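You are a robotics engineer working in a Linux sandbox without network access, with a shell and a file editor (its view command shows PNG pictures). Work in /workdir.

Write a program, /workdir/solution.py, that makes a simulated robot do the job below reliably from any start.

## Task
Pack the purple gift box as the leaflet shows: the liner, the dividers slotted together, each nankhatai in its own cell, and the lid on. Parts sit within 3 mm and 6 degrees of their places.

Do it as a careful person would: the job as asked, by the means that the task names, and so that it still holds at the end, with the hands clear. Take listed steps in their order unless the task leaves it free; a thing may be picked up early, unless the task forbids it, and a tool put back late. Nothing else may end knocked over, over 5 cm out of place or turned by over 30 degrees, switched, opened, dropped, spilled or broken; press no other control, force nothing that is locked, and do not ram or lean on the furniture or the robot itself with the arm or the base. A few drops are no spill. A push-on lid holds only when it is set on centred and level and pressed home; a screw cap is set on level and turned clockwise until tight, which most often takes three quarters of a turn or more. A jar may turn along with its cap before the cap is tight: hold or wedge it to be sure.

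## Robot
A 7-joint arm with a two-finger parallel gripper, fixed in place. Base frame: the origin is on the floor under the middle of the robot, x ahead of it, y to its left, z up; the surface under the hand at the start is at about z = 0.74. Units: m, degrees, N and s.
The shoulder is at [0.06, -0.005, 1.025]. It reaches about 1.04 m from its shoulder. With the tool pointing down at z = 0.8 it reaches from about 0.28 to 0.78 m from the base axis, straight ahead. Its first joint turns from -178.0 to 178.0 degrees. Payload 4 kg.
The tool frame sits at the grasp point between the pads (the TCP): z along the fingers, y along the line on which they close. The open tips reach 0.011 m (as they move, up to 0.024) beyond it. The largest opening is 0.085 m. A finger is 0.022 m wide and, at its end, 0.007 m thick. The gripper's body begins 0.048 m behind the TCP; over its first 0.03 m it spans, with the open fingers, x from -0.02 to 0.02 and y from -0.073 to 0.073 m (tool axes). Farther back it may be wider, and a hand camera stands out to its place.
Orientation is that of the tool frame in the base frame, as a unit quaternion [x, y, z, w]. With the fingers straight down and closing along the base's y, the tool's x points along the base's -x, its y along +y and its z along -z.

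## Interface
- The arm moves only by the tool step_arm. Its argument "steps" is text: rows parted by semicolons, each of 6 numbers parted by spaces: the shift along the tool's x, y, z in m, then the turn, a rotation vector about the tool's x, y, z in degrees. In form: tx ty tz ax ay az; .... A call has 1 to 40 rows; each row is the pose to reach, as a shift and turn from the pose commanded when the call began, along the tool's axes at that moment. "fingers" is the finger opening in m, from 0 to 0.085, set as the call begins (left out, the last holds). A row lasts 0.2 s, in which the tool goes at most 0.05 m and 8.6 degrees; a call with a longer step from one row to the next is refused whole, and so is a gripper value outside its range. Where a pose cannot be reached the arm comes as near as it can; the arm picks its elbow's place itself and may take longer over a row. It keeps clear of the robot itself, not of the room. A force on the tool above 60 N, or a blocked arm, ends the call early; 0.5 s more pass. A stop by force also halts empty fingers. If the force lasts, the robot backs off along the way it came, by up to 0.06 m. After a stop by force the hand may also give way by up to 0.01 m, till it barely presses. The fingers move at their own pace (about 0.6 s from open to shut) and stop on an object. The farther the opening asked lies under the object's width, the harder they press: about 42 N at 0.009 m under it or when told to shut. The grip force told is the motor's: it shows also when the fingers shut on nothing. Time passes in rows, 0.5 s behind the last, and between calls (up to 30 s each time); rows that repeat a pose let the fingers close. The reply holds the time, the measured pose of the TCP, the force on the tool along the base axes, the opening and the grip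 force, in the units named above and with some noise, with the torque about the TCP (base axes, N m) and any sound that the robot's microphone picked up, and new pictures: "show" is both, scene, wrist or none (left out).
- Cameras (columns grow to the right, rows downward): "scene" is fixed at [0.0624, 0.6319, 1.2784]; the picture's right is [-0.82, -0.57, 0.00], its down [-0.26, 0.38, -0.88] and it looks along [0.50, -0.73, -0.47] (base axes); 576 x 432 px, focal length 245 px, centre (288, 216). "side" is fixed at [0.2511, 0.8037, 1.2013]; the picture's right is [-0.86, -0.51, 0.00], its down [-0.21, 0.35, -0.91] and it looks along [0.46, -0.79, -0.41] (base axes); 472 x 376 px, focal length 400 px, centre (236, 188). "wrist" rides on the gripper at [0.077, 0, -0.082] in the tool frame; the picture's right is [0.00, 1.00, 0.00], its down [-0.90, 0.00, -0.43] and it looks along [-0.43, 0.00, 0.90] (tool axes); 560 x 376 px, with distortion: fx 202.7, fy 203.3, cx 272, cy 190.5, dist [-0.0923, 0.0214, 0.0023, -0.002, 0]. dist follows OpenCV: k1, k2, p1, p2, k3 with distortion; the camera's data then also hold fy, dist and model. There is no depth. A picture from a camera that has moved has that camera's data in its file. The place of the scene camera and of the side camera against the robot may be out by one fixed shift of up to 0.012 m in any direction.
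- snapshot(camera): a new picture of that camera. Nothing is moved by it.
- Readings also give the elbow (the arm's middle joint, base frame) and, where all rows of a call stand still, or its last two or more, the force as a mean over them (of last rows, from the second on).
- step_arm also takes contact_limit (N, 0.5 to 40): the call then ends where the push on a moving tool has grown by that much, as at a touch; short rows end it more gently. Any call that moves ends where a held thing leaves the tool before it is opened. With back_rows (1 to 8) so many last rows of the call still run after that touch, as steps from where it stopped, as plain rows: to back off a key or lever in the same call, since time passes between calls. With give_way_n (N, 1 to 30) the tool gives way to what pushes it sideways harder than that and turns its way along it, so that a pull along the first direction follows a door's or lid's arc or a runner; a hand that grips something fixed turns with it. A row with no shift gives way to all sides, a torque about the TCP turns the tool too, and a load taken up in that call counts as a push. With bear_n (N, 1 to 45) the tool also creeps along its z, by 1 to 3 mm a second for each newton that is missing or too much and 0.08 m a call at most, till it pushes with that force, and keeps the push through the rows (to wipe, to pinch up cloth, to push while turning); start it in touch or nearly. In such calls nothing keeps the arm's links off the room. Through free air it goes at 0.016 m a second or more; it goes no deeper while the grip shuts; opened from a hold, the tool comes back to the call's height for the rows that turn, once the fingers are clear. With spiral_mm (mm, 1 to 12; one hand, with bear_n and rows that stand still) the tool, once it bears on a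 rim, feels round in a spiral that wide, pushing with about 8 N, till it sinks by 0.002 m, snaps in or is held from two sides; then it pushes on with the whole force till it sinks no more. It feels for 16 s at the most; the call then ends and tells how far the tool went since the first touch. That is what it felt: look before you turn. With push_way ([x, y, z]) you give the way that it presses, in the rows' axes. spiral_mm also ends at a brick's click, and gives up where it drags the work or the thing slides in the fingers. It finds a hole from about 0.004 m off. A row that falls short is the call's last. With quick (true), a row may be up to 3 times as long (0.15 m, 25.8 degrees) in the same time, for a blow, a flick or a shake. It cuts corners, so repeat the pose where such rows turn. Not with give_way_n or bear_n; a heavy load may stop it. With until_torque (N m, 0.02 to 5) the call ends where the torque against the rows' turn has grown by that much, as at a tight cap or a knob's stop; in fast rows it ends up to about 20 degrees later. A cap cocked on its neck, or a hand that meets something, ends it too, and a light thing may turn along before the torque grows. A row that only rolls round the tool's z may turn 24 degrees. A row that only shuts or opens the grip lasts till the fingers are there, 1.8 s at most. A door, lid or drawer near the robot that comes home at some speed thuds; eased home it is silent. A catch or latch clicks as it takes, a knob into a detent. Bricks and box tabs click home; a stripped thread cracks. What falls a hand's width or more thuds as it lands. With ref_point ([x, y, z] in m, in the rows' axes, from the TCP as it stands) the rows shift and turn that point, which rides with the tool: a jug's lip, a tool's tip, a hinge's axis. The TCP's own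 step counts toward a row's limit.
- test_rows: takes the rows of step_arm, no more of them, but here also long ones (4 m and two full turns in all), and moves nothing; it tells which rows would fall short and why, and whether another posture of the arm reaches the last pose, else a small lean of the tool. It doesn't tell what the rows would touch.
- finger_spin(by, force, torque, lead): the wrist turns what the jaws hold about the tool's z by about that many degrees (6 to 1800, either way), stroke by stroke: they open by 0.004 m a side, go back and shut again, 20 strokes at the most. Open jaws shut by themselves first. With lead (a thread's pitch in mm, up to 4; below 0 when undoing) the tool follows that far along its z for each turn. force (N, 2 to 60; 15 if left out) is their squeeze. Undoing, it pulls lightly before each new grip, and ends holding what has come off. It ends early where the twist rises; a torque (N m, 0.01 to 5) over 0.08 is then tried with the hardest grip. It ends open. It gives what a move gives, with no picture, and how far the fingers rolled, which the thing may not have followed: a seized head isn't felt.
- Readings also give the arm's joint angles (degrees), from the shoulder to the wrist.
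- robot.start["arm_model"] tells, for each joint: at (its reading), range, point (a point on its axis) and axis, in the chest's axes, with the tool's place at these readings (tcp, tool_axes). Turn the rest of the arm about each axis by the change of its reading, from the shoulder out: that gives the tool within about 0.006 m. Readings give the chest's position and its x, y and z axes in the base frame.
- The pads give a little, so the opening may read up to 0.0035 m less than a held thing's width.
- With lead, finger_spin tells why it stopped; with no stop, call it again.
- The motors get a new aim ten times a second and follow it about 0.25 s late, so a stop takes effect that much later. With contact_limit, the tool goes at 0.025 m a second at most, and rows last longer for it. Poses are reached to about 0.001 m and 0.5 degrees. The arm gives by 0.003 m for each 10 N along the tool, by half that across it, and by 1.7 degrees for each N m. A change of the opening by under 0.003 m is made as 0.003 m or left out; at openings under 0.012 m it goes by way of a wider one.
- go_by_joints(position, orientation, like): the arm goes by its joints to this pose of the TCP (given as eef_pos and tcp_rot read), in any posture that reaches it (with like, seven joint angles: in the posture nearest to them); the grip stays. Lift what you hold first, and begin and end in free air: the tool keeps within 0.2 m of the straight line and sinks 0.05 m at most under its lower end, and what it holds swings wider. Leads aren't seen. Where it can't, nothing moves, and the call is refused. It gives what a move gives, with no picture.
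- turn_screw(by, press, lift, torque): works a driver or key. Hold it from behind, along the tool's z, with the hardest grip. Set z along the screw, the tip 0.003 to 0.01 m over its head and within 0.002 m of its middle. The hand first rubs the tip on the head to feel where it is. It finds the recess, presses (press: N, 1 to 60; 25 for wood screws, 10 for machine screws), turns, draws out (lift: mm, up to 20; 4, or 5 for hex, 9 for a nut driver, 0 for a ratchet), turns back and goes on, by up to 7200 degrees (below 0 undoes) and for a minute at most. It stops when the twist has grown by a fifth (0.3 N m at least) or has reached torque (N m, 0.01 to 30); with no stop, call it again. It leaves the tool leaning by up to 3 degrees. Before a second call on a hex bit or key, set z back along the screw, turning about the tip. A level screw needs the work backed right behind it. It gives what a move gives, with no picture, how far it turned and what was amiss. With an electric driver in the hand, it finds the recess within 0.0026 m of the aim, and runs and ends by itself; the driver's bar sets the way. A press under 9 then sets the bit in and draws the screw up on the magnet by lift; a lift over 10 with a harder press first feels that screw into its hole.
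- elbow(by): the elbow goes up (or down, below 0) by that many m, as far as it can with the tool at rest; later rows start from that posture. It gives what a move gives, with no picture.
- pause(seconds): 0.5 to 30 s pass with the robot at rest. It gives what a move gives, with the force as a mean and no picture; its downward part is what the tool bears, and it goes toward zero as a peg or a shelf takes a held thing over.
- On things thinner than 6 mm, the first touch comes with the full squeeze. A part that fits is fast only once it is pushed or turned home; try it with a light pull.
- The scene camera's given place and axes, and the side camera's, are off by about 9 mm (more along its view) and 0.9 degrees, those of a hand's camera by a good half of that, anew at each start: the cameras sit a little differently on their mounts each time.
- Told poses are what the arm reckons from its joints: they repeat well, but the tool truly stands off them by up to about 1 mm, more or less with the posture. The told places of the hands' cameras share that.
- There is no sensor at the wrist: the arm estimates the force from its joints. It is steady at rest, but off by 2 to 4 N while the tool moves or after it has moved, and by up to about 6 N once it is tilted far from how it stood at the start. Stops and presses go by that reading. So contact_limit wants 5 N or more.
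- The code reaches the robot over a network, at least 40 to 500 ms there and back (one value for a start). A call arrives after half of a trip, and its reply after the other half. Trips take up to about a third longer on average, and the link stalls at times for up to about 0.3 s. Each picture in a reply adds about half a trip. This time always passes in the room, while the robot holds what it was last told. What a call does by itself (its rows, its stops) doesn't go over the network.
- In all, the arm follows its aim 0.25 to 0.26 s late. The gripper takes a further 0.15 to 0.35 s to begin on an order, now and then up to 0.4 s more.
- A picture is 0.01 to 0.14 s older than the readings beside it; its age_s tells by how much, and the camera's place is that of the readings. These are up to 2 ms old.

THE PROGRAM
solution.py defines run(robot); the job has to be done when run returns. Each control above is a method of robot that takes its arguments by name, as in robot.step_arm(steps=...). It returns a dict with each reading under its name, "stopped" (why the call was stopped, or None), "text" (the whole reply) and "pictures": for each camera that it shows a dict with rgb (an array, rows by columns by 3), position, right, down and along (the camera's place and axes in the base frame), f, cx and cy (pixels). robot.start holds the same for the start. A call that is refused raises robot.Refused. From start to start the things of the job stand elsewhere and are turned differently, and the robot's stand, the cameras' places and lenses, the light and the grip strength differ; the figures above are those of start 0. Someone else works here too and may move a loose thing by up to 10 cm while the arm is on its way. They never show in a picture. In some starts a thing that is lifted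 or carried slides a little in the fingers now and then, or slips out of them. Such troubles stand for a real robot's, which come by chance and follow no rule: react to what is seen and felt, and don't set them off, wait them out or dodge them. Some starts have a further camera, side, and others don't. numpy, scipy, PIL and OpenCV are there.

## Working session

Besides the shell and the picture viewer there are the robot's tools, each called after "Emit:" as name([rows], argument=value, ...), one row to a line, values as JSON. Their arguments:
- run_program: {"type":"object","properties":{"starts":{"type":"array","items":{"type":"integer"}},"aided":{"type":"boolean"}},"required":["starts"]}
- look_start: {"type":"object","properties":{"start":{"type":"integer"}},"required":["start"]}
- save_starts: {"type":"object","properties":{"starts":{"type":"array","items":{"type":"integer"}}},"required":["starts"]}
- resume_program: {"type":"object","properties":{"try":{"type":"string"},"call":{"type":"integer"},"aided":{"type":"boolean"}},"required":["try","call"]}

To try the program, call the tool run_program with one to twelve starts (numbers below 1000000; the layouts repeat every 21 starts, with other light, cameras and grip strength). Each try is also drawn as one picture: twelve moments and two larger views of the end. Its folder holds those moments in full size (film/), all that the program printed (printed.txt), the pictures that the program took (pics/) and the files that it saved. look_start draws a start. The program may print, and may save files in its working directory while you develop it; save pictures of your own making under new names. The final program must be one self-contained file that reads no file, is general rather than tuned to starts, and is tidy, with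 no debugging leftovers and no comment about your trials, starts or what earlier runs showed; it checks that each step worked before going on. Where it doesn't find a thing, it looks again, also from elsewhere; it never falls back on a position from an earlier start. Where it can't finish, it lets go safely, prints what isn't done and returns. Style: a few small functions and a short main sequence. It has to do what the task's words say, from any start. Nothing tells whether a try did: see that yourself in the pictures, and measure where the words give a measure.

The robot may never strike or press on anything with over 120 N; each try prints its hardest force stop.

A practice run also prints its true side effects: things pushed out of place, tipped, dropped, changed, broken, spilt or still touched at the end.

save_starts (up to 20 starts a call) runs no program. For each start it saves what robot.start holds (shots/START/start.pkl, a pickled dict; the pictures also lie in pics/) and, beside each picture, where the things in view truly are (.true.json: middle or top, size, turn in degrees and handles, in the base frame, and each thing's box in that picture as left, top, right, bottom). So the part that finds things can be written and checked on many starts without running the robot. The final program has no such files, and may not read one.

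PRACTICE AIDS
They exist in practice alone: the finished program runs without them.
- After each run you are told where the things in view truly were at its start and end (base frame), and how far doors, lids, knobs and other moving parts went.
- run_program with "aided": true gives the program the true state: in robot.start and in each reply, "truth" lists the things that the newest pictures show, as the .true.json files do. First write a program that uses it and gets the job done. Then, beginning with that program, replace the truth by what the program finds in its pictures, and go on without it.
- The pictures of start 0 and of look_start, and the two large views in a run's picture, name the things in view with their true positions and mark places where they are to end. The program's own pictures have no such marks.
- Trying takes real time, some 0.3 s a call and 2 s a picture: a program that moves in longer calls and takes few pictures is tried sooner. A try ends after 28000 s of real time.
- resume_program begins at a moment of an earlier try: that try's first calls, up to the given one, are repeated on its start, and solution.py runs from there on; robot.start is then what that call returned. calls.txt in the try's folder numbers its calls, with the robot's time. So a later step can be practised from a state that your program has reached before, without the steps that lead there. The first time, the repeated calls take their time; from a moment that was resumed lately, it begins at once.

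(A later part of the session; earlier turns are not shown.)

View /workdir/v/a.png

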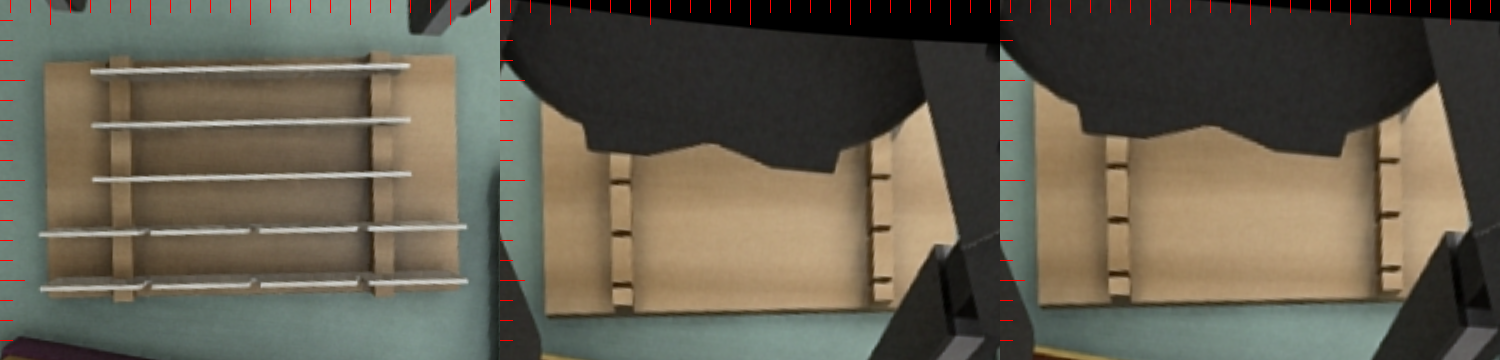

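```bash
cd /workdir && wc -l src/*.py && cat src/a_geom.py src/b_view.py
```

```text
  139 src/a_geom.py
  148 src/b_view.py
  166 src/c_edges.py
  135 src/d_arm.py
  163 src/e_bench.py
  202 src/f_parts.py
  297 src/g_cakes.py
   40 src/h_main.py
 1290 total
"""Packs the gift box: liner, long and short dividers, twelve nankhatai, lid."""
from functools import cache

import cv2
import numpy as np
from scipy.ndimage import gaussian_filter1d, map_coordinates
from scipy.optimize import least_squares
from scipy.spatial.transform import Rotation

# ---------------------------------------------------------------- the parts (m)
TABLE = 0.74
BOX = (0.220, 0.168, 0.016)
LINER = (0.2126, 0.1606, 0.024)
LID = (0.220, 0.168, 0.023)
LONG, SHORT = (0.205, 0.002, 0.018), (0.153, 0.002, 0.018)
RACK = (0.21, 0.14, 0.006)
LEAFLET = (0.427, 0.30)
SLOPE = np.array([0.0, 0.5, 0.866])  # up the leaflet's face, in its own frame
CAKE = (0.042, 0.042, 0.028)
WALL, FLOOR = 0.003, 0.004
PITCH = 0.052
UP = np.array([0.0, 0.0, 1.0])


class Trouble(Exception):
    """A step that did not work."""


# ---------------------------------------------------------------- poses as 4 x 4 matrices
def pose(p=(0, 0, 0), turn=(0, 0, 0)):
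    """A shift and a turn (rotation vector, degrees)."""
    T = np.eye(4)
    T[:3, :3] = Rotation.from_rotvec(turn, degrees=True).as_matrix()
    T[:3, 3] = p
    return T


def level(p, yaw):
    return pose(p, (0, 0, yaw))


def hand(p, heading, lean=0.0):
    """The tool with its camera side toward heading, the fingers leaning that way from straight down."""
    return level(p, heading) @ pose(turn=(0, -lean, 0)) @ pose(turn=(180, 0, 0))


def pinch(p, heading, lean, gap):
    """The tool with its finger tips, at this opening, on either side of p."""
    return hand(p, heading, lean) @ pose((0, 0, -tip_of(gap)))


def inv(T):
    return np.linalg.inv(T)


def at(T, points):
    return np.asarray(points, float) @ T[:3, :3].T + T[:3, 3]


def raised(T, dz):
    return pose((0, 0, dz)) @ T


def turn_of(T):
    return Rotation.from_matrix(T[:3, :3]).as_rotvec(degrees=True)


def yaw_of(T):
    return np.degrees(np.arctan2(T[1, 0], T[0, 0]))


def tilt_of(T):
    return np.degrees(np.arccos(min(T[2, 2], 1.0)))


def wrap(angle, period=360.0):
    return (angle + period / 2) % period - period / 2


def norm(v):
    return np.linalg.norm(v, axis=-1)


def tip_of(gap):
    """How far the finger tips reach beyond the TCP at this opening."""
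    return np.sqrt(0.0575 ** 2 - (gap / 2 - 0.0057) ** 2) - 0.033


def hand_blocks(gap):
    """The fingers, their links and the palm as (low, high) corners in the tool frame."""
    y, z = gap / 2, tip_of(gap)
    blocks = [((-0.02, -0.04, -0.085), (0.02, 0.04, -0.048))]
    for x, y0, y1, z0, z1 in ((0.011, y, y + 0.008, z - 0.018, z), (0.011, y, y + 0.013, z - 0.036, z - 0.018),
                              (0.0195, y - 0.002, y + 0.03, z - 0.06, z - 0.036),
                              (0.0195, min(y, 0.012), 0.073, -0.085, z - 0.052)):
        blocks += [((-x, y0, z0), (x, y1, z1)), ((-x, -y1, z0), (x, -y0, z1))]
    return blocks


@cache
def hand_points(gap):
    """Points all over the hand, its camera and the wrist."""
    blocks = hand_blocks(gap) + [((0.04, -0.025, -0.115), (0.112, 0.025, -0.068)),
                                 ((-0.058, -0.02, -0.125), (0.04, 0.02, -0.082)),
                                 ((0.0, -0.046, -0.16), (0.085, 0.046, -0.125)),
                                 ((-0.042, -0.042, -0.3), (0.042, 0.042, -0.085))]
    points = []
    for low, high in blocks:
        spacing = 0.006 if high[2] > -0.02 else 0.014
        ticks = [np.linspace(a, b, 2 + int((b - a) / spacing)) for a, b in zip(low, high)]
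        grid = np.stack(np.meshgrid(*ticks), -1).reshape(-1, 3)
        points.append(grid[np.any((grid == low) | (grid == high), 1)])
    return np.concatenate(points)


def corners(size):
    return np.array([(x * size[0] / 2, y * size[1] / 2, 0) for x in (-1, 1) for y in (-1, 1)])


def solid_blocks(size):
    return [((-size[0] / 2, -size[1] / 2, 0), (size[0] / 2, size[1] / 2, size[2]))]


def wall_blocks(size):
    a, b, h = size[0] / 2, size[1] / 2, size[2]
    return [((-a, -b, 0), (a, WALL - b, h)), ((-a, b - WALL, 0), (a, b, h)),
            ((-a, -b, 0), (WALL - a, b, h)), ((a - WALL, -b, 0), (a, b, h))]


def shadowed(eye, points, T, blocks, margin):
    """Which points the blocks (in frame T) hide from the eye."""
    origin = at(inv(T), eye)
    way = at(inv(T), points) - origin + 1e-12
    hit = np.zeros(way.shape[:-1], bool)
    for low, high in blocks:
        a, b = (np.array(low) - margin - origin) / way, (np.array(high) + margin - origin) / way
        near, far = np.minimum(a, b).max(-1), np.maximum(a, b).min(-1)
        hit |= (near < far) & (near < 1) & (far > 0)
    return hit


# ---------------------------------------------------------------- pictures
class Eye:
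    """The hand camera's mount and white balance, both refined while the job runs."""

    def __init__(self):
        self.told = self.mount = pose((0.077, 0, -0.0817), (0, -25.5, 0)) @ pose(turn=(0, 0, 90))
        self.white = np.ones(3, np.float32)


def tool_of(reply):
    return pose(reply['eef_pos'], Rotation.from_quat(reply['tcp_rot']).as_rotvec(degrees=True))


def camera_of(picture):
    axes = np.c_[picture['right'], picture['down'], picture['along']]
    return pose(picture['position'], Rotation.from_matrix(axes).as_rotvec(degrees=True))


def chroma(rgb):
    """Log ratios red/green and blue/green, and the log of green."""
    logs = np.log(rgb + 6)
    return logs[..., 0] - logs[..., 1], logs[..., 2] - logs[..., 1], logs[..., 1]


class View:
    """A picture of the hand camera, with the tool's pose."""

    def __init__(self, reply, eye):
        self.picture, self.eye = reply['pictures']['wrist'], eye
        self.raw = self.picture['rgb'].astype(np.float32)
        self.gap = reply['finger_gap']
        self.reading = tool_of(reply)

    @property
    def tool(self):
        T = camera_of(self.picture) @ inv(self.eye.told)  # the camera's axes are told more finely
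        T[:3, 3] = self.reading[:3, 3]
        return T

    @property
    def camera(self):
        return self.tool @ self.eye.mount

    @property
    def rgb(self):
        return (self.raw + 6) * self.eye.white - 6

    def pixels(self, local):
        """Pixels of points given in the camera's frame; far outside for those behind it."""
        p = self.picture
        depth = np.maximum(local[..., 2], 1e-3)
        x, y = local[..., 0] / depth, local[..., 1] / depth
        k1, k2, p1, p2, k3 = p.get('dist', np.zeros(5))
        r = x * x + y * y
        s = 1 + r * (k1 + r * (k2 + r * k3))
        return np.stack([p['cx'] + p['f'] * (x * s + 2 * p1 * x * y + p2 * (r + 2 * x * x)),
                         p['cy'] + p.get('fy', p['f']) * (y * s + p1 * (r + 2 * y * y) + 2 * p2 * x * y)], -1)

    def project(self, points):
        return self.pixels(at(inv(self.camera), points))

    def framed(self, points, border=4):
        uv = self.project(points)
        return np.all((uv > border) & (uv < np.array(self.raw.shape[1::-1]) - 1 - border), -1)

    def sees(self, points, screens=(), border=4):
        """Which points are in the picture and hidden neither by the hand nor by screens (pose, blocks, margin)."""
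        seen = self.framed(points, border)
        for T, blocks, margin in [(self.tool, hand_blocks(self.gap), 0.002), *screens]:
            seen[seen] = ~shadowed(self.camera[:3, 3], points[seen], T, blocks, margin)
        return seen

    def sample(self, image, points):
        uv = np.clip(self.project(points), -9, 9999).astype(np.float32)
        return cv2.remap(image, uv[..., 0], uv[..., 1], cv2.INTER_LINEAR)

    def colours(self):
        """Masks of the colours that the things have."""
        a, b, light = chroma(np.maximum(cv2.GaussianBlur(self.rgb, (0, 0), 0.8), 0))
        table = (np.hypot(a + 0.15, b + 0.07) < 0.1) & (a < -0.07) & (light > 3.5)
        light = light - (np.median(light[table]) if table.sum() > 2000 else 4.8)
        return dict(
            table=table,
            purple=(a > 0.15) & (b > 0.3 * a) & (light < -0.25),
            gold=(b < -0.35) & (a > -0.02) & (a < -0.3 * b),
            knob=(b < -0.8) & (a > 0.25),
            wood=(a > 0.1) & (b < -1.05 * a) & (b > -3 * a) & (b > -0.7),
            pistachio=(b < -0.3) & (a < -0.02),
            rose=(a > 0.2) & (b > -0.25 * a) & ((b < 0.3 * a) & (light > -0.7) | (a > 0.55) & (b < 0.45 * a)),
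            cocoa=(a > 0.14) & (b < -0.3 * a) & (b > -1.05 * a) & (light < -0.1))


def balance(eye, views):
    """Sets the white balance by the table top, the greenest of the large things."""
    a, b, light = chroma(np.concatenate([cv2.blur(v.raw, (5, 5))[::3, ::3] for v in views]))
    a, b = a[light > 3.8], b[light > 3.8]
    green = abs(a + b / 2 - np.percentile(a + b / 2, 8)) < 0.05
    eye.white = np.exp([-0.15 - np.median(a[green]), 0, -0.07 - np.median(b[green])]).astype(np.float32)


class Plan:
    """Colour masks of several views, laid over a level plane and seen from above."""

    def __init__(self, views, centre, half, height, step, screens=()):
        self.step = step
        ticks = np.arange(-half, half, step)
        x, y = np.meshgrid(centre[0] + ticks, centre[1] + ticks)
        self.points = np.dstack([x, y, np.full_like(x, height)])
        self.masks, total = {}, 1e-6
        for view in views:
            weight = view.sees(self.points, screens) / norm(self.points - view.camera[:3, 3]) ** 6
            total = total + weight
            for name, mask in view.colours().items():
                self.masks[name] = self.masks.get(name, 0) + weight * view.sample(mask.astype(np.float32), self.points)
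        self.masks = {name: (mask / total).astype(np.float32) for name, mask in self.masks.items()}
        self.seen = (total > 1e-5).astype(np.float32)

    def rectangle(self, terms, size):
        """The level pose and score of the best match. A term is (image, from, to, weight): the image's mean
        over the band between these two distances outside the rectangle's outline."""
        n = int(np.hypot(*size[:2]) / 2 / self.step) + 8
        x, y = np.meshgrid(*[np.arange(-n, n + 1) * self.step] * 2)
        best = (None, -np.inf)
        for yaw in range(0, 180, 3):
            c, s = np.cos(np.radians(yaw)), np.sin(np.radians(yaw))
            out = np.maximum(abs(c * x + s * y) - size[0] / 2, abs(c * y - s * x) - size[1] / 2)
            score = 0
            for image, lo, hi, weight in terms:
                band = ((out > lo) & (out <= hi)).astype(np.float32)
                score = score + weight * cv2.filter2D(image, -1, band / band.sum(), borderType=cv2.BORDER_CONSTANT)
            i = np.unravel_index(score.argmax(), score.shape)
            if score[i] > best[1]:
                best = (level((*self.points[i][:2], TABLE), yaw), score[i])
        return best

    def find(self, name):
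        m = self.masks
        size, least, terms = {
            'box': (BOX, 0.7, [(m['purple'], -1, 0, 1), (m['purple'], 0.004, 0.016, -0.5), (m['knob'], -1, -0.06, -3)]),
            'lid': (LID, 0.9, [(m['purple'], -0.05, 0, 1), (m['purple'], 0.004, 0.016, -0.5), (m['knob'], -1, -0.06, 2)]),
            'liner': (LINER, 0.2, [(m['gold'], -0.007, 0.004, 1), (m['gold'], -1, -0.025, -1)]),
            'rack': (RACK, 0.4, [(m['wood'], -1, 0, 1), (m['wood'], 0.004, 0.016, -1), (m['table'], 0.004, 0.016, 0.2)]),
        }[name]
        T, score = self.rectangle(terms, size)
        print('   find', name, '%.2f' % score)  #D
        return T if score > least else None
```

```bash
cd /workdir && cat src/c_edges.py src/d_arm.py
```

```text
# ---------------------------------------------------------------- fitting parts to their edges
GREEN, GREENISH, YELLOW, GOLD, WHITE = (0, 1, 0), (-0.6, 1, -0.4), (0.6, 0.4, -1), (1, 0, -0.5), (0, 0, 1)
PURPLE, LIGHT, PAPER = (0.7, 0, 0.7), (0.3, 0.4, 0.3), (1, -0.6, 0)


class Edge:
    """Points on a part's edge. The channel rises toward `across`; with a width, it is a bright strip.
    The edge counts only where the camera is at least `slant` off it toward `side`."""

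    def __init__(self, points, along, across, channel, width=0.0, side=(0, 0, 0), slant=0.01):
        self.points = np.array(points, float).reshape(-1, 3)
        self.along, self.across, self.side = (np.array(v, float) for v in (along, across, side))
        self.channel, self.width, self.slant = np.array(channel, np.float32), width, slant * norm(self.side)


def outline(size, z, channel, inset=0.0, rise=1, side=0, width=0.0):
    """The four sides of a rectangle; rise and side are +1 for outward and -1 for inward."""
    edges = []
    for out in np.array([(1, 0, 0), (-1, 0, 0), (0, 1, 0), (0, -1, 0)]):
        along = np.cross(UP, out)
        reach, half = abs(out[:2]) @ size[:2] / 2 - inset, abs(along[:2]) @ size[:2] / 2 - inset - 0.007
        points = out * reach + UP * z + np.outer(np.linspace(-half, half, int(half / 0.002)), along)
        edges.append(Edge(points, along, out * rise, channel, width, out * side))
    return edges


def find_edge(view, T, edge, window, screens):
    """Looks across an edge for it: the part's points that are in sight, where they show, the normals
    in the picture, which of them were found, and whether they run along x."""
    world, R = at(T, edge.points), T[:3, :3]
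    keep = (view.camera[:3, 3] - world) @ R @ edge.side >= edge.slant
    keep[keep] = view.sees(world[keep], screens)
    if not keep.any():
        return None
    world = world[keep]
    uv = view.project(world)
    tangent = view.project(world + 1e-4 * R @ edge.along) - uv
    tangent /= norm(tangent)[:, None]
    normal = tangent[:, ::-1] * (1, -1)
    scale = np.sum((view.project(world + 1e-4 * R @ edge.across) - uv) * normal, 1) / 1e-4
    normal *= np.sign(scale)[:, None]
    half = np.maximum(abs(scale) * edge.width / 2, 0.9) * (edge.width > 0)
    steps = np.arange(-window, window + 0.01, 0.25)
    image = view.rgb @ edge.channel

    def slope(shift):
        s = np.arange(-window - 2, window + 2.01, 0.25) + shift[:, None]
        grid = (uv[:, None, None] + s[..., None, None] * normal[:, None, None]
                + np.arange(-1, 2)[:, None] * tangent[:, None, None])
        profile = map_coordinates(image, [grid[..., 1], grid[..., 0]], order=1, mode='nearest').mean(2)
        return 4 * gaussian_filter1d(profile, 2, axis=1, order=1)[:, 8:-8]

    flanks = [slope(-half), -slope(half)] if edge.width else [slope(half)]
    score = np.min(flanks, 0) + 0.3 * np.mean(flanks, 0)
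    peak = (score * (1 - 0.3 * (steps / window) ** 2)).argmax(1)
    rows, offset, found = np.arange(len(uv)), 0, True
    for flank in flanks:
        near = np.where(abs(np.arange(len(steps)) - peak[:, None]) <= 3, flank, -np.inf).argmax(1)
        i = np.clip(near, 1, len(steps) - 2)
        a, b, c = flank[rows, i - 1], flank[rows, i], flank[rows, i + 1]
        found = found & (b > 2.5) & (b >= a) & (b >= c)
        offset = offset + (steps[i] + np.clip(0.125 * (a - c) / np.minimum(a - 2 * b + c, -1e-6), -0.2, 0.2))
    uv += normal * (offset / len(flanks))[:, None]
    return edge.points[keep], uv, normal, found, np.full(len(uv), edge.along[0] != 0)


class Sighting:
    """All the edge points of a part that one view shows."""

    def __init__(self, view, T, edges, window, screens=()):
        hits = [h for h in (find_edge(view, T, e, window, screens) for e in edges) if h]
        hits.append((np.zeros((0, 3)), np.zeros((0, 2)), np.zeros((0, 2)), np.zeros(0, bool), np.zeros(0, bool)))
        points, uv, normal, found, way = (np.concatenate(column) for column in zip(*hits))
        self.view, self.expected = view, np.bincount(way, minlength=2)
        self.points, self.uv, self.normal, self.way = points[found], uv[found], normal[found], way[found]

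    def errors(self, in_camera):
        return np.sum((self.view.pixels(at(in_camera, self.points)) - self.uv) * self.normal, 1)

    def share(self, T):
        """The share of the expected points that lie where this pose puts them, in the worse of the two directions."""
        agree = abs(self.errors(inv(self.view.camera) @ T)) < 0.8
        return min(np.bincount(self.way[agree], minlength=2) / np.maximum(self.expected, 10))


def nudge(x):
    """A pose from millimetres and degrees."""
    return pose(np.asarray(x[:3]) / 1000, x[3:6])


def solve(errors, x, slack, window):
    """Robust least squares of pixel errors, with x held near zero within its slack."""
    scale = max(0.25, window / 6)

    def cost(x):
        e = errors(x)
        return np.r_[np.sign(e) * np.sqrt(np.log1p((e / scale) ** 2)) * scale, x / slack]
    return least_squares(cost, x, x_scale=np.minimum(slack, 1), max_nfev=15).x


FLAT = np.array([30, 30, 1e-3, 1e-3, 1e-3, 10])
STANDING = np.array([30, 30, 2, 0.3, 0.3, 10])
LOOSE = np.array([30, 30, 20, 10, 10, 10])


def fit(view, T, edges, slack=FLAT, screens=(), windows=(7, 4, 2, 1.5)):
    """The pose near T that best explains a part's edges, and the share of edge points that agree."""
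    x, in_camera = np.zeros(6), inv(view.camera) @ T
    for window in windows:
        sighting = Sighting(view, T @ nudge(x), edges, window, screens)
        x = solve(lambda x: sighting.errors(in_camera @ nudge(x)), x, slack, window)
    return T @ nudge(x), sighting.share(T @ nudge(x))


def shell_edges(size):
    """The outline of a purple box or lid against the table."""
    return outline(size, size[2], GREENISH, side=-1) + outline(size, 0, GREEN, side=1)


def divider_edges(size):
    """The ends of a standing divider's top, and that edge of it which is away from the camera."""
    half, top = size[0] / 2, size[2]
    x = np.arange(0.008 - half, half - 0.007, 0.002)
    line = np.outer(x[abs(wrap(x - (size == SHORT) * PITCH / 2, PITCH)) > 0.005], (1, 0, 0)) + top * UP
    return ([Edge([(s * half, 0, top)] * 10, (0, 1, 0), (-s, 0, 0), WHITE) for s in (-1, 1)]
            + [Edge(line + (0, s * 0.0011, 0), (1, 0, 0), (0, -s, 0), WHITE, side=(0, -s, 0), slant=0) for s in (-1, 1)])


def leaflet_edges():
    half = LEAFLET[0] / 2
    sides = [Edge((end * half, 0, 0) + np.outer(np.linspace(0.01, 0.15, 30), SLOPE), SLOPE, (-end, 0, 0), PAPER)
             for end in (-1, 1)]
    return sides + [Edge(np.outer(np.linspace(-half, half, 80), (1, 0, 0)), (1, 0, 0), SLOPE, PAPER)]


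BOX_EDGES = (shell_edges(BOX) + outline(BOX, BOX[2], PURPLE, inset=WALL, side=-1)
             + outline(BOX, BOX[2], PURPLE, rise=-1, side=1))
RIM_EDGES = outline(LINER, LINER[2], GOLD, inset=WALL / 2, width=WALL)
LINER_EDGES = (RIM_EDGES + outline(LINER, 0, YELLOW, rise=-1, side=1)
               + outline(LINER, 0, YELLOW, inset=WALL, side=-1))
LID_LINE = outline((0.2, 0.1483), LID[2], LIGHT, width=0.0012)
LID_EDGES = shell_edges(LID) + LID_LINE


def calibrate(eye, views, parts):
    """Refines the camera's mount from views of parts (pose, edges) on the table.
    Gives the parts' poses and the share of edge points that agree."""
    x = np.zeros(7 + 3 * len(parts))
    slack = np.r_[30, 30, 30, 3, 3, 3, 3, [30, 30, 10] * len(parts)]
    tools = [view.tool for view in views]

    def poses(x):
        return [T @ nudge([dx, dy, x[6], 0, 0, yaw]) for (T, _), (dx, dy, yaw) in zip(parts, x[7:].reshape(-1, 3))]

    def errors(x):
        mount, placed = eye.told @ nudge(x), poses(x)
        return np.concatenate([s.errors(inv(tool @ mount) @ T)
                               for tool, row in zip(tools, sightings) for s, T in zip(row, placed)])

    for window in (12, 8, 5, 3, 2, 1.5):
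        sightings = [[Sighting(view, T, edges, window) for T, (_, edges) in zip(poses(x), parts)] for view in views]
        x = solve(errors, x, slack, window)
        eye.mount = eye.told @ nudge(x)
    return poses(x), min(row[0].share(poses(x)[0]) for row in sightings)


# ---------------------------------------------------------------- the arm
HAND_LENGTH = 0.31   # from the wrist's centre to the TCP
REACH = 0.722        # from the shoulder to the wrist's centre, with the elbow still a little bent
FOLDED = 0.3         # the same, with the elbow bent nearly to its end


class Arm:
    def __init__(self, robot):
        self.robot, self.reply = robot, robot.start
        self.aim = self.tool
        self.eye = Eye()
        self.load = np.zeros((0, 3))  # the corners of what the hand holds, in the tool frame
        self.shoulder = np.array(robot.start['chest position']) + robot.start['arm_model']['point'][1]

    @property
    def tool(self):
        return tool_of(self.reply)

    @property
    def gap(self):
        return self.reply['finger_gap']

    def bearing(self, p):
        return np.degrees(np.arctan2(p[1] - self.shoulder[1], p[0] - self.shoulder[0]))

    def stretch(self, T):
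        return norm(at(T, (0, 0, -HAND_LENGTH)) - self.shoulder)

    def reaches(self, *poses, reach=REACH):
        return all(FOLDED < self.stretch(T) < reach and abs(self.split(T)[3]) < 135 for T in poses)

    def in_reach(self, T, reach=REACH):
        """T, shifted on the level to or from the shoulder as far as the arm needs."""
        arm = at(T, (0, 0, -HAND_LENGTH)) - self.shoulder
        span = np.sqrt(np.maximum(np.square([FOLDED, reach]) - arm[2] ** 2, 0))
        return pose((*(arm[:2] * (np.clip(norm(arm[:2]), *span) / norm(arm[:2]) - 1)), 0)) @ T

    def polar(self, radius, bearing, z):
        return at(level((*self.shoulder[:2], z), bearing), (radius, 0, 0))

    def split(self, T):
        """A pose as wrist x and y, TCP height, heading from the wrist's bearing, and lean (rotation vector)."""
        wrist = at(T, (0, 0, -HAND_LENGTH))
        axis = np.cross(-UP, T[:3, 2])
        lean = axis / max(norm(axis), 1e-9) * np.degrees(np.arccos(np.clip(-T[2, 2], -1, 1)))
        heading = yaw_of(pose(turn=-lean) @ T)
        return np.r_[wrist[:2], T[2, 3], wrap(heading - self.bearing(wrist)), at(level(np.zeros(3), -heading), lean)]

    def join(self, v):
        T = level(np.zeros(3), self.bearing(v) + v[3]) @ pose(turn=v[4:]) @ pose(turn=(180, 0, 0))
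        T[:3, 3] = *(v[:2] + HAND_LENGTH * T[:2, 2]), v[2]
        return T

    def between(self, A, B, pace):
        """Row poses from A to B that stay within reach and never wind the wrist up."""
        a, b = self.split(A), self.split(B)
        for n in range(1, 400):
            poses = [A] + [self.in_reach(self.join(a + (b - a) * i / n), np.inf) for i in range(1, n)] + [B]
            steps = [inv(P) @ Q for P, Q in zip(poses, poses[1:])]
            if all(norm(S[:3, 3]) <= pace * 1.001 and norm(turn_of(S)) <= min(8.2, 400 * pace) for S in steps):
                break
        return poses[1:]

    def step(self, poses, **options):
        """One call. Tells whether it ran to its end."""
        rows = [np.r_[S[:3, 3], turn_of(S)] for S in (inv(self.aim) @ T for T in poses)]
        self.reply = self.robot.step_arm(steps='; '.join(' '.join(f'{v:.6f}' for v in row) for row in rows), **options)
        if self.reply['stopped'] or 'out of reach' in self.reply['text']:
            print('   STOP', self.reply['stopped'], '|', self.reply['text'].split('time:')[0][:200], self.reply['wrist_force'], (self.tool[:3, 3] - poses[-1][:3, 3]) * 1e3)  #D
            self.aim = self.tool
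            if 'left the tool' in str(self.reply['stopped']):
                self.load = self.load[:0]
                raise Trouble('it slipped out of the fingers')
            return False
        miss = inv(poses[-1]) @ self.tool
        follow = 0.25 * (norm(miss[:3, 3]) < 0.0015)  # keeps the aim from drifting off the robot's own
        self.aim = poses[-1] @ pose(follow * miss[:3, 3], follow * turn_of(miss))
        return True

    def attempt(self, *waypoints, pace=0.045, rest=1, show='none', **options):
        """Goes through the waypoints. Tells whether it got to the last."""
        poses = [self.aim]
        for T in waypoints:
            poses += self.between(poses[-1], T, pace)
        poses = poses[1:] + [poses[-1]] * rest
        while poses:
            batch, poses = poses[:30], poses[30:]
            if not self.step(batch, show='none' if poses else show, **options):
                return False
        return True

    def move(self, *waypoints, **options):
        if not self.attempt(*waypoints, **options):
            raise Trouble(f"the arm stopped short: {self.reply['stopped'] or 'out of reach'}")

    def lower(self, T, limit, **options):
        """Comes down to T by feel. Tells whether it got there; one stop may be the force reading's noise."""
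        return any(self.attempt(T, contact_limit=limit, **options) or norm(self.tool[:3, 3] - T[:3, 3]) < 0.0012
                   for _ in range(2))

    def rise(self, height, **options):
        self.move(self.in_reach(raised(self.aim, height), REACH + 0.01), **options)

    def look(self, *waypoints, **options):
        self.move(*(waypoints or [self.aim]), rest=2, show='wrist', **options)
        return View(self.reply, self.eye)

    def grip(self, opening):
        self.step([self.aim] * 5, fingers=opening)

    def release(self, opening):
        self.load = self.load[:0]
        self.grip(opening)

    def settle(self, T, points, tolerance=0.0003):
        """The joints stick a little: comes to T afresh until these points of the tool stand true in plan."""
        bias = np.zeros(3)
        for attempt in range(14):
            side = (-1) ** attempt
            aside = pose((0, 0, 0.004)) @ T @ pose((0.002 * side, 0.002 * side, 0), (0, 0, 2.5 * side))
            self.move(aside, pose(bias) @ T, pace=0.01, rest=2)
            miss = (at(self.tool, points) - at(T, points))[:, :2]
            if abs(miss).max() < tolerance * (1 + attempt / 10):
                break
            bias[:2] -= 0.3 * miss.mean(0)
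        print('   settle', attempt, (miss * 1e3).round(2).tolist())  #D

    def unfold(self, T):
        """Goes to T with the elbow up and the wrist in the middle of its range."""
        like = [-self.bearing(T[:3, 3]), 10, 0, 100, 0, 40, 0]
        self.reply = self.robot.go_by_joints(position=T[:3, 3].tolist(), like=like,
                                             orientation=Rotation.from_matrix(T[:3, :3]).as_quat().tolist())
        self.aim = self.tool
```

```bash
cd /workdir && cat src/e_bench.py
```

```text
# ---------------------------------------------------------------- the bench: where things are, and ways between them
CLEAR = TABLE + 0.075   # the hand and its load travel above this height
EDGES = dict(box=BOX_EDGES, liner=LINER_EDGES, lid=LID_EDGES, rim=RIM_EDGES)
OVERVIEWS = ((0.43, 32, (60, 20, -20)), (0.36, 14, (-45, 0, 45, 90)), (0.56, 34, (55, 25, -5, -35)))


class Bench:
    def __init__(self, arm):
        self.arm, self.where = arm, {}
        self.cakes, self.packed = [], []
        self.refuge = None  # the tool pose at which the thing in the hand was taken

    def solids(self):
        """The poses and blocks of the things that a hand has to keep clear of."""
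        rim = self.where['rim']
        grid = [(rim @ level((0, y * PITCH, 0), 0), solid_blocks(LONG)) for y in (-0.5, 0.5)]
        grid += [(rim @ level((x * PITCH, 0, 0), 90), solid_blocks(SHORT)) for x in (-1, 0, 1)]
        return grid + [(rim, wall_blocks(LINER)), (raised(rim, -FLOOR), wall_blocks(BOX)),
                       (self.where['rack'], solid_blocks((*RACK[:2], 0.016))), (self.where['lid'], solid_blocks(LID))]

    def overviews(self):
        """Pictures of the whole table; each time it is asked, with more of them from elsewhere."""
        arm, views = self.arm, []
        for radius, lean, bearings in OVERVIEWS:
            if arm.aim[2, 3] < 0.95:
                arm.rise(0.95 - arm.aim[2, 3], fingers=0.085)
            views = views + [arm.look(hand(arm.polar(radius, b, 1.1), b, lean), fingers=0.085) for b in bearings]
            yield views

    def survey(self):
        """Finds the things, and the mount and white balance of the camera."""
        arm = self.arm
        arm.unfold(hand(arm.polar(0.43, 60, 1.1), 60, 32))
        for views in self.overviews():
            balance(arm.eye, views)
            plan = Plan(views, (0.6, 0.1), 0.72, TABLE + 0.012, 0.004)
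            self.where = {name: plan.find(name) for name in ('box', 'liner', 'lid', 'rack')}
            if all(T is not None for T in self.where.values()) and (close := self.calibrate()):
                self.leaflet = find_leaflet(views + close, self.where['box'], self.where['rack'])
                self.where['lid'][2, 3] = self.where['box'][2, 3]
                self.where['rim'] = raised(self.where['box'], FLOOR)
                self.clearing = self.where['liner'][:3, 3]
                return list_cakes(self, views, (0.6, 0.25), 0.6)
        raise Trouble('the parts are not all to be seen')

    def calibrate(self):
        """Looks at the box from all round. Gives the pictures if they agree with each other."""
        arm, box = self.arm, self.where['box']
        bearing = arm.bearing(box[:3, 3])
        spot = level(arm.polar(min(norm(box[:2, 3] - arm.shoulder[:2]), 0.72), bearing, 0), bearing)
        views = [arm.look(hand(at(spot, p), bearing + heading, lean)) for p, heading, lean in (
            ((-0.08, 0, 0.89), -100, 0), ((-0.04, -0.04, 0.88), -50, 25), ((-0.01, 0, 0.86), 0, 30),
            ((-0.07, 0, 0.89), 0, 0), ((-0.04, 0.04, 0.88), 50, 25), ((-0.08, 0, 0.89), 100, 0))]
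        poses, share = calibrate(arm.eye, views, [(self.where[name], EDGES[name]) for name in ('box', 'liner')])
        self.where['box'], self.where['liner'] = poses
        print('cal', share, (inv(arm.eye.told) @ arm.eye.mount)[:3, 3] * 1e3, poses[0][:3, 3], yaw_of(poses[0]))  #D
        return views if share > 0.5 else None

    def plan(self, views, centre, half, height, step=0.004):
        """A plan that leaves out what is printed on the leaflet."""
        face = self.leaflet @ pose(turn=(60, 0, 0)) @ pose((0, LEAFLET[1] / 2, -0.002))
        return Plan(views, centre, half, height, step, [(face, solid_blocks((*LEAFLET, 0.002)), 0.001)])

    def track(self, name, view, screens=()):
        """Measures a thing anew in this view. Tells whether it was there."""
        T = self.where[name]
        for fresh in (False, True):
            if fresh:
                found = self.plan([view], T[:3, 3], 0.26, T[2, 3] + 0.015).find(name.replace('rim', 'liner'))
                if found is None:
                    return False
                T = level((*found[:2, 3], T[2, 3]), yaw_of(T) + wrap(yaw_of(found) - yaw_of(T), 180))
            fitted, share = fit(view, T, EDGES[name], FLAT, screens, (12, 7, 4, 2, 1.5) if fresh else (7, 4, 2, 1.5))
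            print('   track', name, '%.2f' % share, (fitted[:3, 3] - self.where[name][:3, 3]) * 1e3, '%.2f' % wrap(yaw_of(fitted) - yaw_of(self.where[name])))  #D
            if share > 0.55:
                self.where[name] = fitted
                return True
        return False

    def above(self, p, height=0.12):
        """A pose from which the camera looks down on p."""
        bearing = self.arm.bearing(p)
        lean = np.interp(norm(p[:2] - self.arm.shoulder[:2]), (0.25, 0.5, 0.75, 0.98), (-10, 20, 20, 50))
        return self.in_front(hand(at(level((*p[:2], TABLE), bearing), (-0.05, 0, height)), bearing, lean))

    def locate(self, name):
        """Goes to look at a thing, and from higher up if it has been moved. Gives the view that shows it."""
        for height in (0.13, 0.26, 0.13):
            before = self.where[name][:3, 3]
            view = self.look(self.above(before, height), fingers=0.085)
            if self.track(name, view) and height < 0.2 and norm(self.where[name][:3, 3] - before) < 0.04:
                return view
        raise Trouble(f'the {name} is not to be seen')

    def off_leaflet(self, points):
        """The distance of points from the leaflet and the space behind it."""
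        p = at(inv(self.leaflet), points)
        return np.maximum(abs(p[..., 0]) - LEAFLET[0] / 2, p @ np.cross((1, 0, 0), SLOPE))

    def bulk(self, T):
        """Points of the hand and its load with the tool at T."""
        return at(T, np.r_[hand_points(0.085), self.arm.load])

    def in_front(self, T):
        """T, drawn back until the hand is in reach and in front of the leaflet's plane."""
        ahead = at(inv(self.leaflet), self.bulk(T)) @ np.cross((1, 0, 0), SLOPE)
        return self.arm.in_reach(pose(self.leaflet[:3, 1] * min(0.0, ahead.min() - 0.015) / SLOPE[2]) @ T)

    def way(self, T):
        """Waypoints to T: up, across in front of the leaflet, and down."""
        arm = self.arm
        if norm((inv(arm.aim) @ T)[:3, 3]) < 0.035 and norm(turn_of(inv(arm.aim) @ T)) < 8:
            return [T]
        start, end = (raised(P, max(0.0, CLEAR - self.bulk(P)[:, 2].min())) for P in (arm.aim, T))
        points = [arm.in_reach(start), self.in_front(start), self.in_front(end), arm.in_reach(end)]
        return [P for P, Q in zip(points, [arm.aim] + points) if not np.allclose(P, Q) and not np.allclose(P, T)] + [T]

    def go(self, T, **options):
        self.arm.move(*self.way(T), **options)

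    def look(self, T, **options):
        return self.arm.look(*self.way(T), **options)

    def bare_spot(self, radius):
        """The middle of a bare patch of the table, near where the liner lay."""
        view = self.look(self.above(self.clearing, 0.26), fingers=0.085)
        plan = self.plan([view], self.clearing, 0.25, TABLE)
        bare = cv2.filter2D(plan.masks['table'], -1, ring(plan.step, 0, radius), borderType=cv2.BORDER_CONSTANT)
        cost = 5 * (1 - bare) + norm(plan.points - self.clearing) + norm(plan.points - self.arm.shoulder) / 2
        return plan.points[np.unravel_index(cost.argmin(), cost.shape)]

    def let_go(self):
        """Puts back what the hand still holds, opens it and rises."""
        arm = self.arm
        if len(arm.load):
            self.go(raised(self.refuge, 0.03))
            arm.settle(raised(self.refuge, 0.014), arm.load, 0.0005)
            arm.lower(self.refuge, 8, pace=0.005)
        arm.release(min(arm.gap + 0.012, 0.085))
        arm.rise(max(0.0, CLEAR - self.bulk(arm.aim)[:, 2].min()), pace=0.02)


def find_leaflet(views, box, rack):
    """The leaflet's pose. It stands behind the box, as seen from the rack."""
    behind = box if at(inv(box), rack[:3, 3])[1] < 0 else box @ level((0, 0, 0), 180)
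    along, up = np.linspace(-1, 1, 15) * LEAFLET[0] / 2, np.linspace(0.01, 0.08, 6)
    rim = [np.outer(along, (1, 0, 0))] + [x * np.array((1, 0, 0)) + np.outer(up, SLOPE) for x in along[[0, -1]]]
    out = np.repeat([-SLOPE, (-1, 0, 0), (1, 0, 0)], [len(r) for r in rim], 0) * 0.008
    poses = np.array([behind @ level((x, y, 0), yaw) for x in np.arange(-0.16, 0.16, 0.008)
                      for y in np.arange(0.08, 0.28, 0.008) for yaw in range(-24, 25, 3)])
    score = 0
    for view in views:
        table = view.colours()['table'].astype(np.float32)
        inner, outer = (np.einsum('nij,kj->nki', poses[:, :3, :3], np.concatenate(rim) + s * out) + poses[:, None, :3, 3]
                        for s in (-1, 1))
        score = score + np.sum((view.sample(table, outer) - view.sample(table, inner)) * view.framed(outer), 1)
    T = poses[score.argmax()]
    view = max(views, key=lambda v: Sighting(v, T, leaflet_edges(), 1).expected.sum())
    T, share = fit(view, T, leaflet_edges())
    print('leaflet', share, T[:3, 3], yaw_of(T), score.max())  #D
    return T
```

```bash
cd /workdir && cat src/f_parts.py
```

```text
# ---------------------------------------------------------------- liner, dividers and lid
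SLID = np.array([5, 3, 0.01, 0.01, 0.01, 3])  # how a divider may stand off its place in the fingers


def wall_grips(y, z, rise, least=0):
    """Pinches on a wall that runs along x, each with its lean."""
    for lean in range(least, 46, 3):
        s = np.sin(np.radians(lean))
        for way in (1, -1):
            yield lean, pinch((0.005 * way * s, y, z + rise * s), 90 - 90 * way, lean, WALL)


def knob_grips():
    for lean in range(15, 64, 3):
        centre = (0, 0, LID[2] + 0.011 + 0.007 * np.sin(np.radians(lean)))
        for heading in range(0, 360, 10):
            yield lean, hand(centre, heading, lean) @ pose((0, 0, 0.007 - tip_of(0.03)))


def lies_true(view, T, edges):
    """Whether a part shows at T, level and at its height."""
    fitted, share = fit(view, T, edges, LOOSE)
    print('   true?', '%.2f' % share, (inv(T) @ fitted)[:3, 3] * 1e3, turn_of(inv(T) @ fitted))  #D
    return share > 0.5 and norm((inv(T) @ fitted)[:3, 3]) < 0.002 and norm(turn_of(inv(T) @ fitted)) < 1.2


class Part:
    """A thing that is pinched, carried over its seat and lowered into it.
    Over the seat, it meets the box at the height `entry` and is let go at `release`."""

    def do(self, bench):
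        insert(bench, self, *take(bench, self))

    def find(self, bench):
        bench.locate(self.name)
        return bench.where[self.name]

    def aside(self, held):
        """Where to hold it so that the camera sees the box: ahead of the seat, and to the left."""
        return np.zeros(3)


class Liner(Part):
    name, base, size, thickness, opening = 'liner', 'box', LINER, WALL, 0.024
    entry, release, seat = BOX[2] - FLOOR, 0.005, pose((0, 0, FLOOR))
    edges, blocks, slack = LINER_EDGES, wall_blocks(LINER), LOOSE
    grips = [g for y in (-1, 1) for g in wall_grips(y * (LINER[1] - WALL) / 2, LINER[2] - 0.016, 0.011)]

    def aside(self, held):
        return np.array((0.014, -0.013 * np.sign(held[1, 3]), 0))

    def done(self, bench):
        bench.where['rim'] = bench.where['box'] @ self.seat
        view = bench.look(bench.above(bench.where['rim'][:3, 3]), fingers=0.085)
        return bench.track('rim', view) and lies_true(view, bench.where['rim'], RIM_EDGES)


class Lid(Part):
    name, base, size, thickness, opening = 'lid', 'rim', LID, 0.032, 0.055
    entry, release, seat = FLOOR + LINER[2] - BOX[2], -0.002, pose((0, 0, BOX[2] - FLOOR))
    edges, blocks, slack = LID_LINE, solid_blocks(LID), LOOSE
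    grips = list(knob_grips())

    def aside(self, held):
        return np.array((-0.055, 0.04, 0))

    def done(self, bench):
        view = bench.look(bench.above(bench.where['rim'][:3, 3], 0.15), fingers=0.085)
        return lies_true(view, bench.where['rim'] @ self.seat, LID_LINE)


class Divider(Part):
    base, thickness, opening, entry, release, slack = 'rim', LONG[1], 0.016, LINER[2], 0.0005, SLID

    def __init__(self, size, place):
        self.name, self.size = 'long divider' if size == LONG else 'short divider', size
        self.seat = level((0, place, 0), 0) if size == LONG else level((place, 0, 0), 90)
        self.edges, self.blocks = divider_edges(size), solid_blocks(size)
        self.grips = list(wall_grips(0, size[2] - 0.013, 0.009, 9))

    def find(self, bench):
        rack = bench.where['rack']
        view = bench.look(bench.above(rack[:3, 3]), fingers=0.085)
        rack = bench.plan([view], rack[:3, 3], 0.26, TABLE + 0.006).find('rack')
        if rack is None:
            raise Trouble('the rack is not to be seen')
        rack[2, 3] = bench.where['box'][2, 3]
        bench.where['rack'] = rack
        return divider_in(view, rack, self.size)

    def done(self, bench):
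        view = bench.locate('rim')
        T = bench.where['rim'] @ self.seat
        fitted, share = fit(view, T, self.edges)
        print('   placed', '%.2f' % share, (inv(T) @ fitted)[:2, 3] * 1e3, '%.2f' % yaw_of(inv(T) @ fitted), at(inv(T), view.camera[:3, 3]) * 1e3)  #D
        return share > 0.5 and norm((inv(T) @ fitted)[:2, 3]) < 0.0025 and abs(yaw_of(inv(T) @ fitted)) < 1.5


def divider_in(view, rack, size):
    """The pose of a divider of this size that stands in the rack."""
    a, b, light = chroma(view.rgb)
    x, y = np.meshgrid(np.arange(-0.13, 0.13, 0.002), np.arange(-0.08, 0.08, 0.001))
    count = round(size[0] / 0.002)
    kernel = np.r_[[-1] * 6, [1] * count, [-1] * 6].astype(np.float32)[None] / count
    best = (0.7, None)
    for yaw in np.arange(-6, 6.1, 0.5):
        frame = rack @ level((0, 0, RACK[2]), yaw)
        blue = view.sample(b + light, at(frame, np.dstack([x, y, 0 * x + size[2]])))
        ridge = np.tanh(np.clip(blue - np.maximum(np.roll(blue, 3, 0), np.roll(blue, -3, 0)), 0, 1) / 0.25)
        score = cv2.filter2D(ridge, -1, kernel, borderType=cv2.BORDER_CONSTANT)
        i = np.unravel_index(score.argmax(), score.shape)
        if score[i] > best[0]:
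            best = (score[i], frame @ pose((x[i], y[i], 0)))
    print('   divider', best[0], best[1] is not None and (best[1][:3, 3], yaw_of(best[1])))  #D
    if best[1] is None:
        raise Trouble('no such divider stands in the rack')
    return best[1]


def choose_grip(bench, part, source):
    """The part's pose in the tool frame and its seat, for the easiest grip that serves at both ends."""
    arm, options = bench.arm, []
    seats = [part.seat, part.seat @ level((0, 0, 0), 180)]
    seat = min(seats, key=lambda seat: abs(yaw_of(inv(source) @ bench.where[part.base] @ seat)))
    for lean, grip in part.grips:
        for seat in seats if isinstance(part, Divider) else [seat]:
            ends = source @ grip, bench.where[part.base] @ seat @ grip
            poses = [*ends, raised(ends[0], 0.035), raised(ends[1], part.entry + 0.012)]
            if arm.reaches(*poses, reach=REACH + 0.01):
                stretch = [arm.stretch(T) for T in poses]
                cost = (lean + 3000 * max(0.0, max(stretch) - REACH + 0.01) + 30 * np.mean(stretch)
                        + 0.04 * sum(abs(arm.split(T)[3]) for T in ends))
                options.append((cost, ends, inv(grip), seat))
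    for cost, ends, held, seat in sorted(options, key=lambda option: option[0]):
        if min(bench.off_leaflet(at(T, hand_points(part.opening))).min() for T in ends) > 0.008:
            print('   grip', '%.1f' % cost, [(round(arm.stretch(T), 3), arm.split(T)[3:].round(0)) for T in ends])  #D
            return held, seat
    raise Trouble(f'the {part.name} is out of reach')


def take(bench, part):
    """Picks a part up. Gives its pose in the tool frame, and its seat."""
    arm = bench.arm
    guess = part.find(bench)
    held, seat = choose_grip(bench, part, guess)
    view = bench.look(raised(guess, 0.035) @ inv(held), fingers=part.opening)
    source, share = fit(view, guess, part.edges)
    print('   take', part.name, '%.2f' % share, (inv(guess) @ source)[:3, 3] * 1e3, source[:3, 3], yaw_of(source))  #D
    if share < 0.5:
        raise Trouble('it is no longer where it was')
    arm.move(raised(source, 0.016) @ inv(held))
    if not arm.lower(source @ inv(held), 8):
        raise Trouble('the fingers met something')
    arm.grip(0.0)
    print('   gap', arm.gap, arm.reply['finger_force'])  #D
    if not 0.5 * part.thickness < arm.gap < part.thickness + 0.003:
        raise Trouble('the fingers missed it')
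    held = inv(arm.tool) @ source
    arm.load, bench.refuge = at(held, corners(part.size)), arm.aim
    arm.rise(0.03, pace=0.01)
    return held, seat


def measure(view, part, held):
    """A part's pose in the tool frame, as this view shows it."""
    fitted, share = fit(view, view.tool @ held, part.edges, part.slack)
    print('   held', '%.2f' % share, (inv(view.tool @ held) @ fitted)[:3, 3] * 1e3, turn_of(inv(view.tool @ held) @ fitted))  #D
    if share < 0.4:
        raise Trouble('it does not sit in the fingers as it should')
    return inv(view.tool) @ fitted


def insert(bench, part, held, seat):
    """Brings the part in the hand over its seat, lowers it and lets it go."""
    arm = bench.arm
    for _ in range(5):
        expected = bench.where[part.base] @ seat
        hover = raised(expected, part.entry + 0.012) @ inv(held)
        aside = at(level(np.zeros(3), yaw_of(hover)), part.aside(held))
        view = bench.look(arm.in_reach(pose(aside) @ hover, REACH + 0.01))
        held = measure(view, part, held)
        arm.load = at(held, corners(part.size))
        if not bench.track(part.base, view, [(view.tool @ held, part.blocks, 0.001)]):
            raise Trouble('the box is not to be seen')
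        goal = bench.where[part.base] @ seat
        if norm(goal[:3, 3] - expected[:3, 3]) > 0.01:
            continue
        arm.move(raised(goal, part.entry + 0.008) @ inv(held))
        arm.settle(raised(goal, part.entry + 0.003) @ inv(held), arm.load, 0.0004)
        before, held = held, measure(arm.look(), part, held)
        if norm(at(held, corners(part.size)) - at(before, corners(part.size))).max() > 0.002:
            continue
        down = raised(arm.aim, part.release - part.entry - 0.003)
        arm.lower(down, 8, pace=0.003, rest=2)
        print('  down', arm.reply['wrist_force'], ((at(arm.tool, arm.load) - at(goal, corners(part.size))) @ goal[:3, :3] * 1e3).round(2)[[0, 3]].tolist())  #D
        if arm.tool[2, 3] < down[2, 3] + 0.002 - min(part.release, 0):
            arm.release(part.thickness + 0.012)
            return arm.rise(0.03, pace=0.015)
        arm.rise(part.entry, pace=0.01)
    raise Trouble('it does not go in')
```

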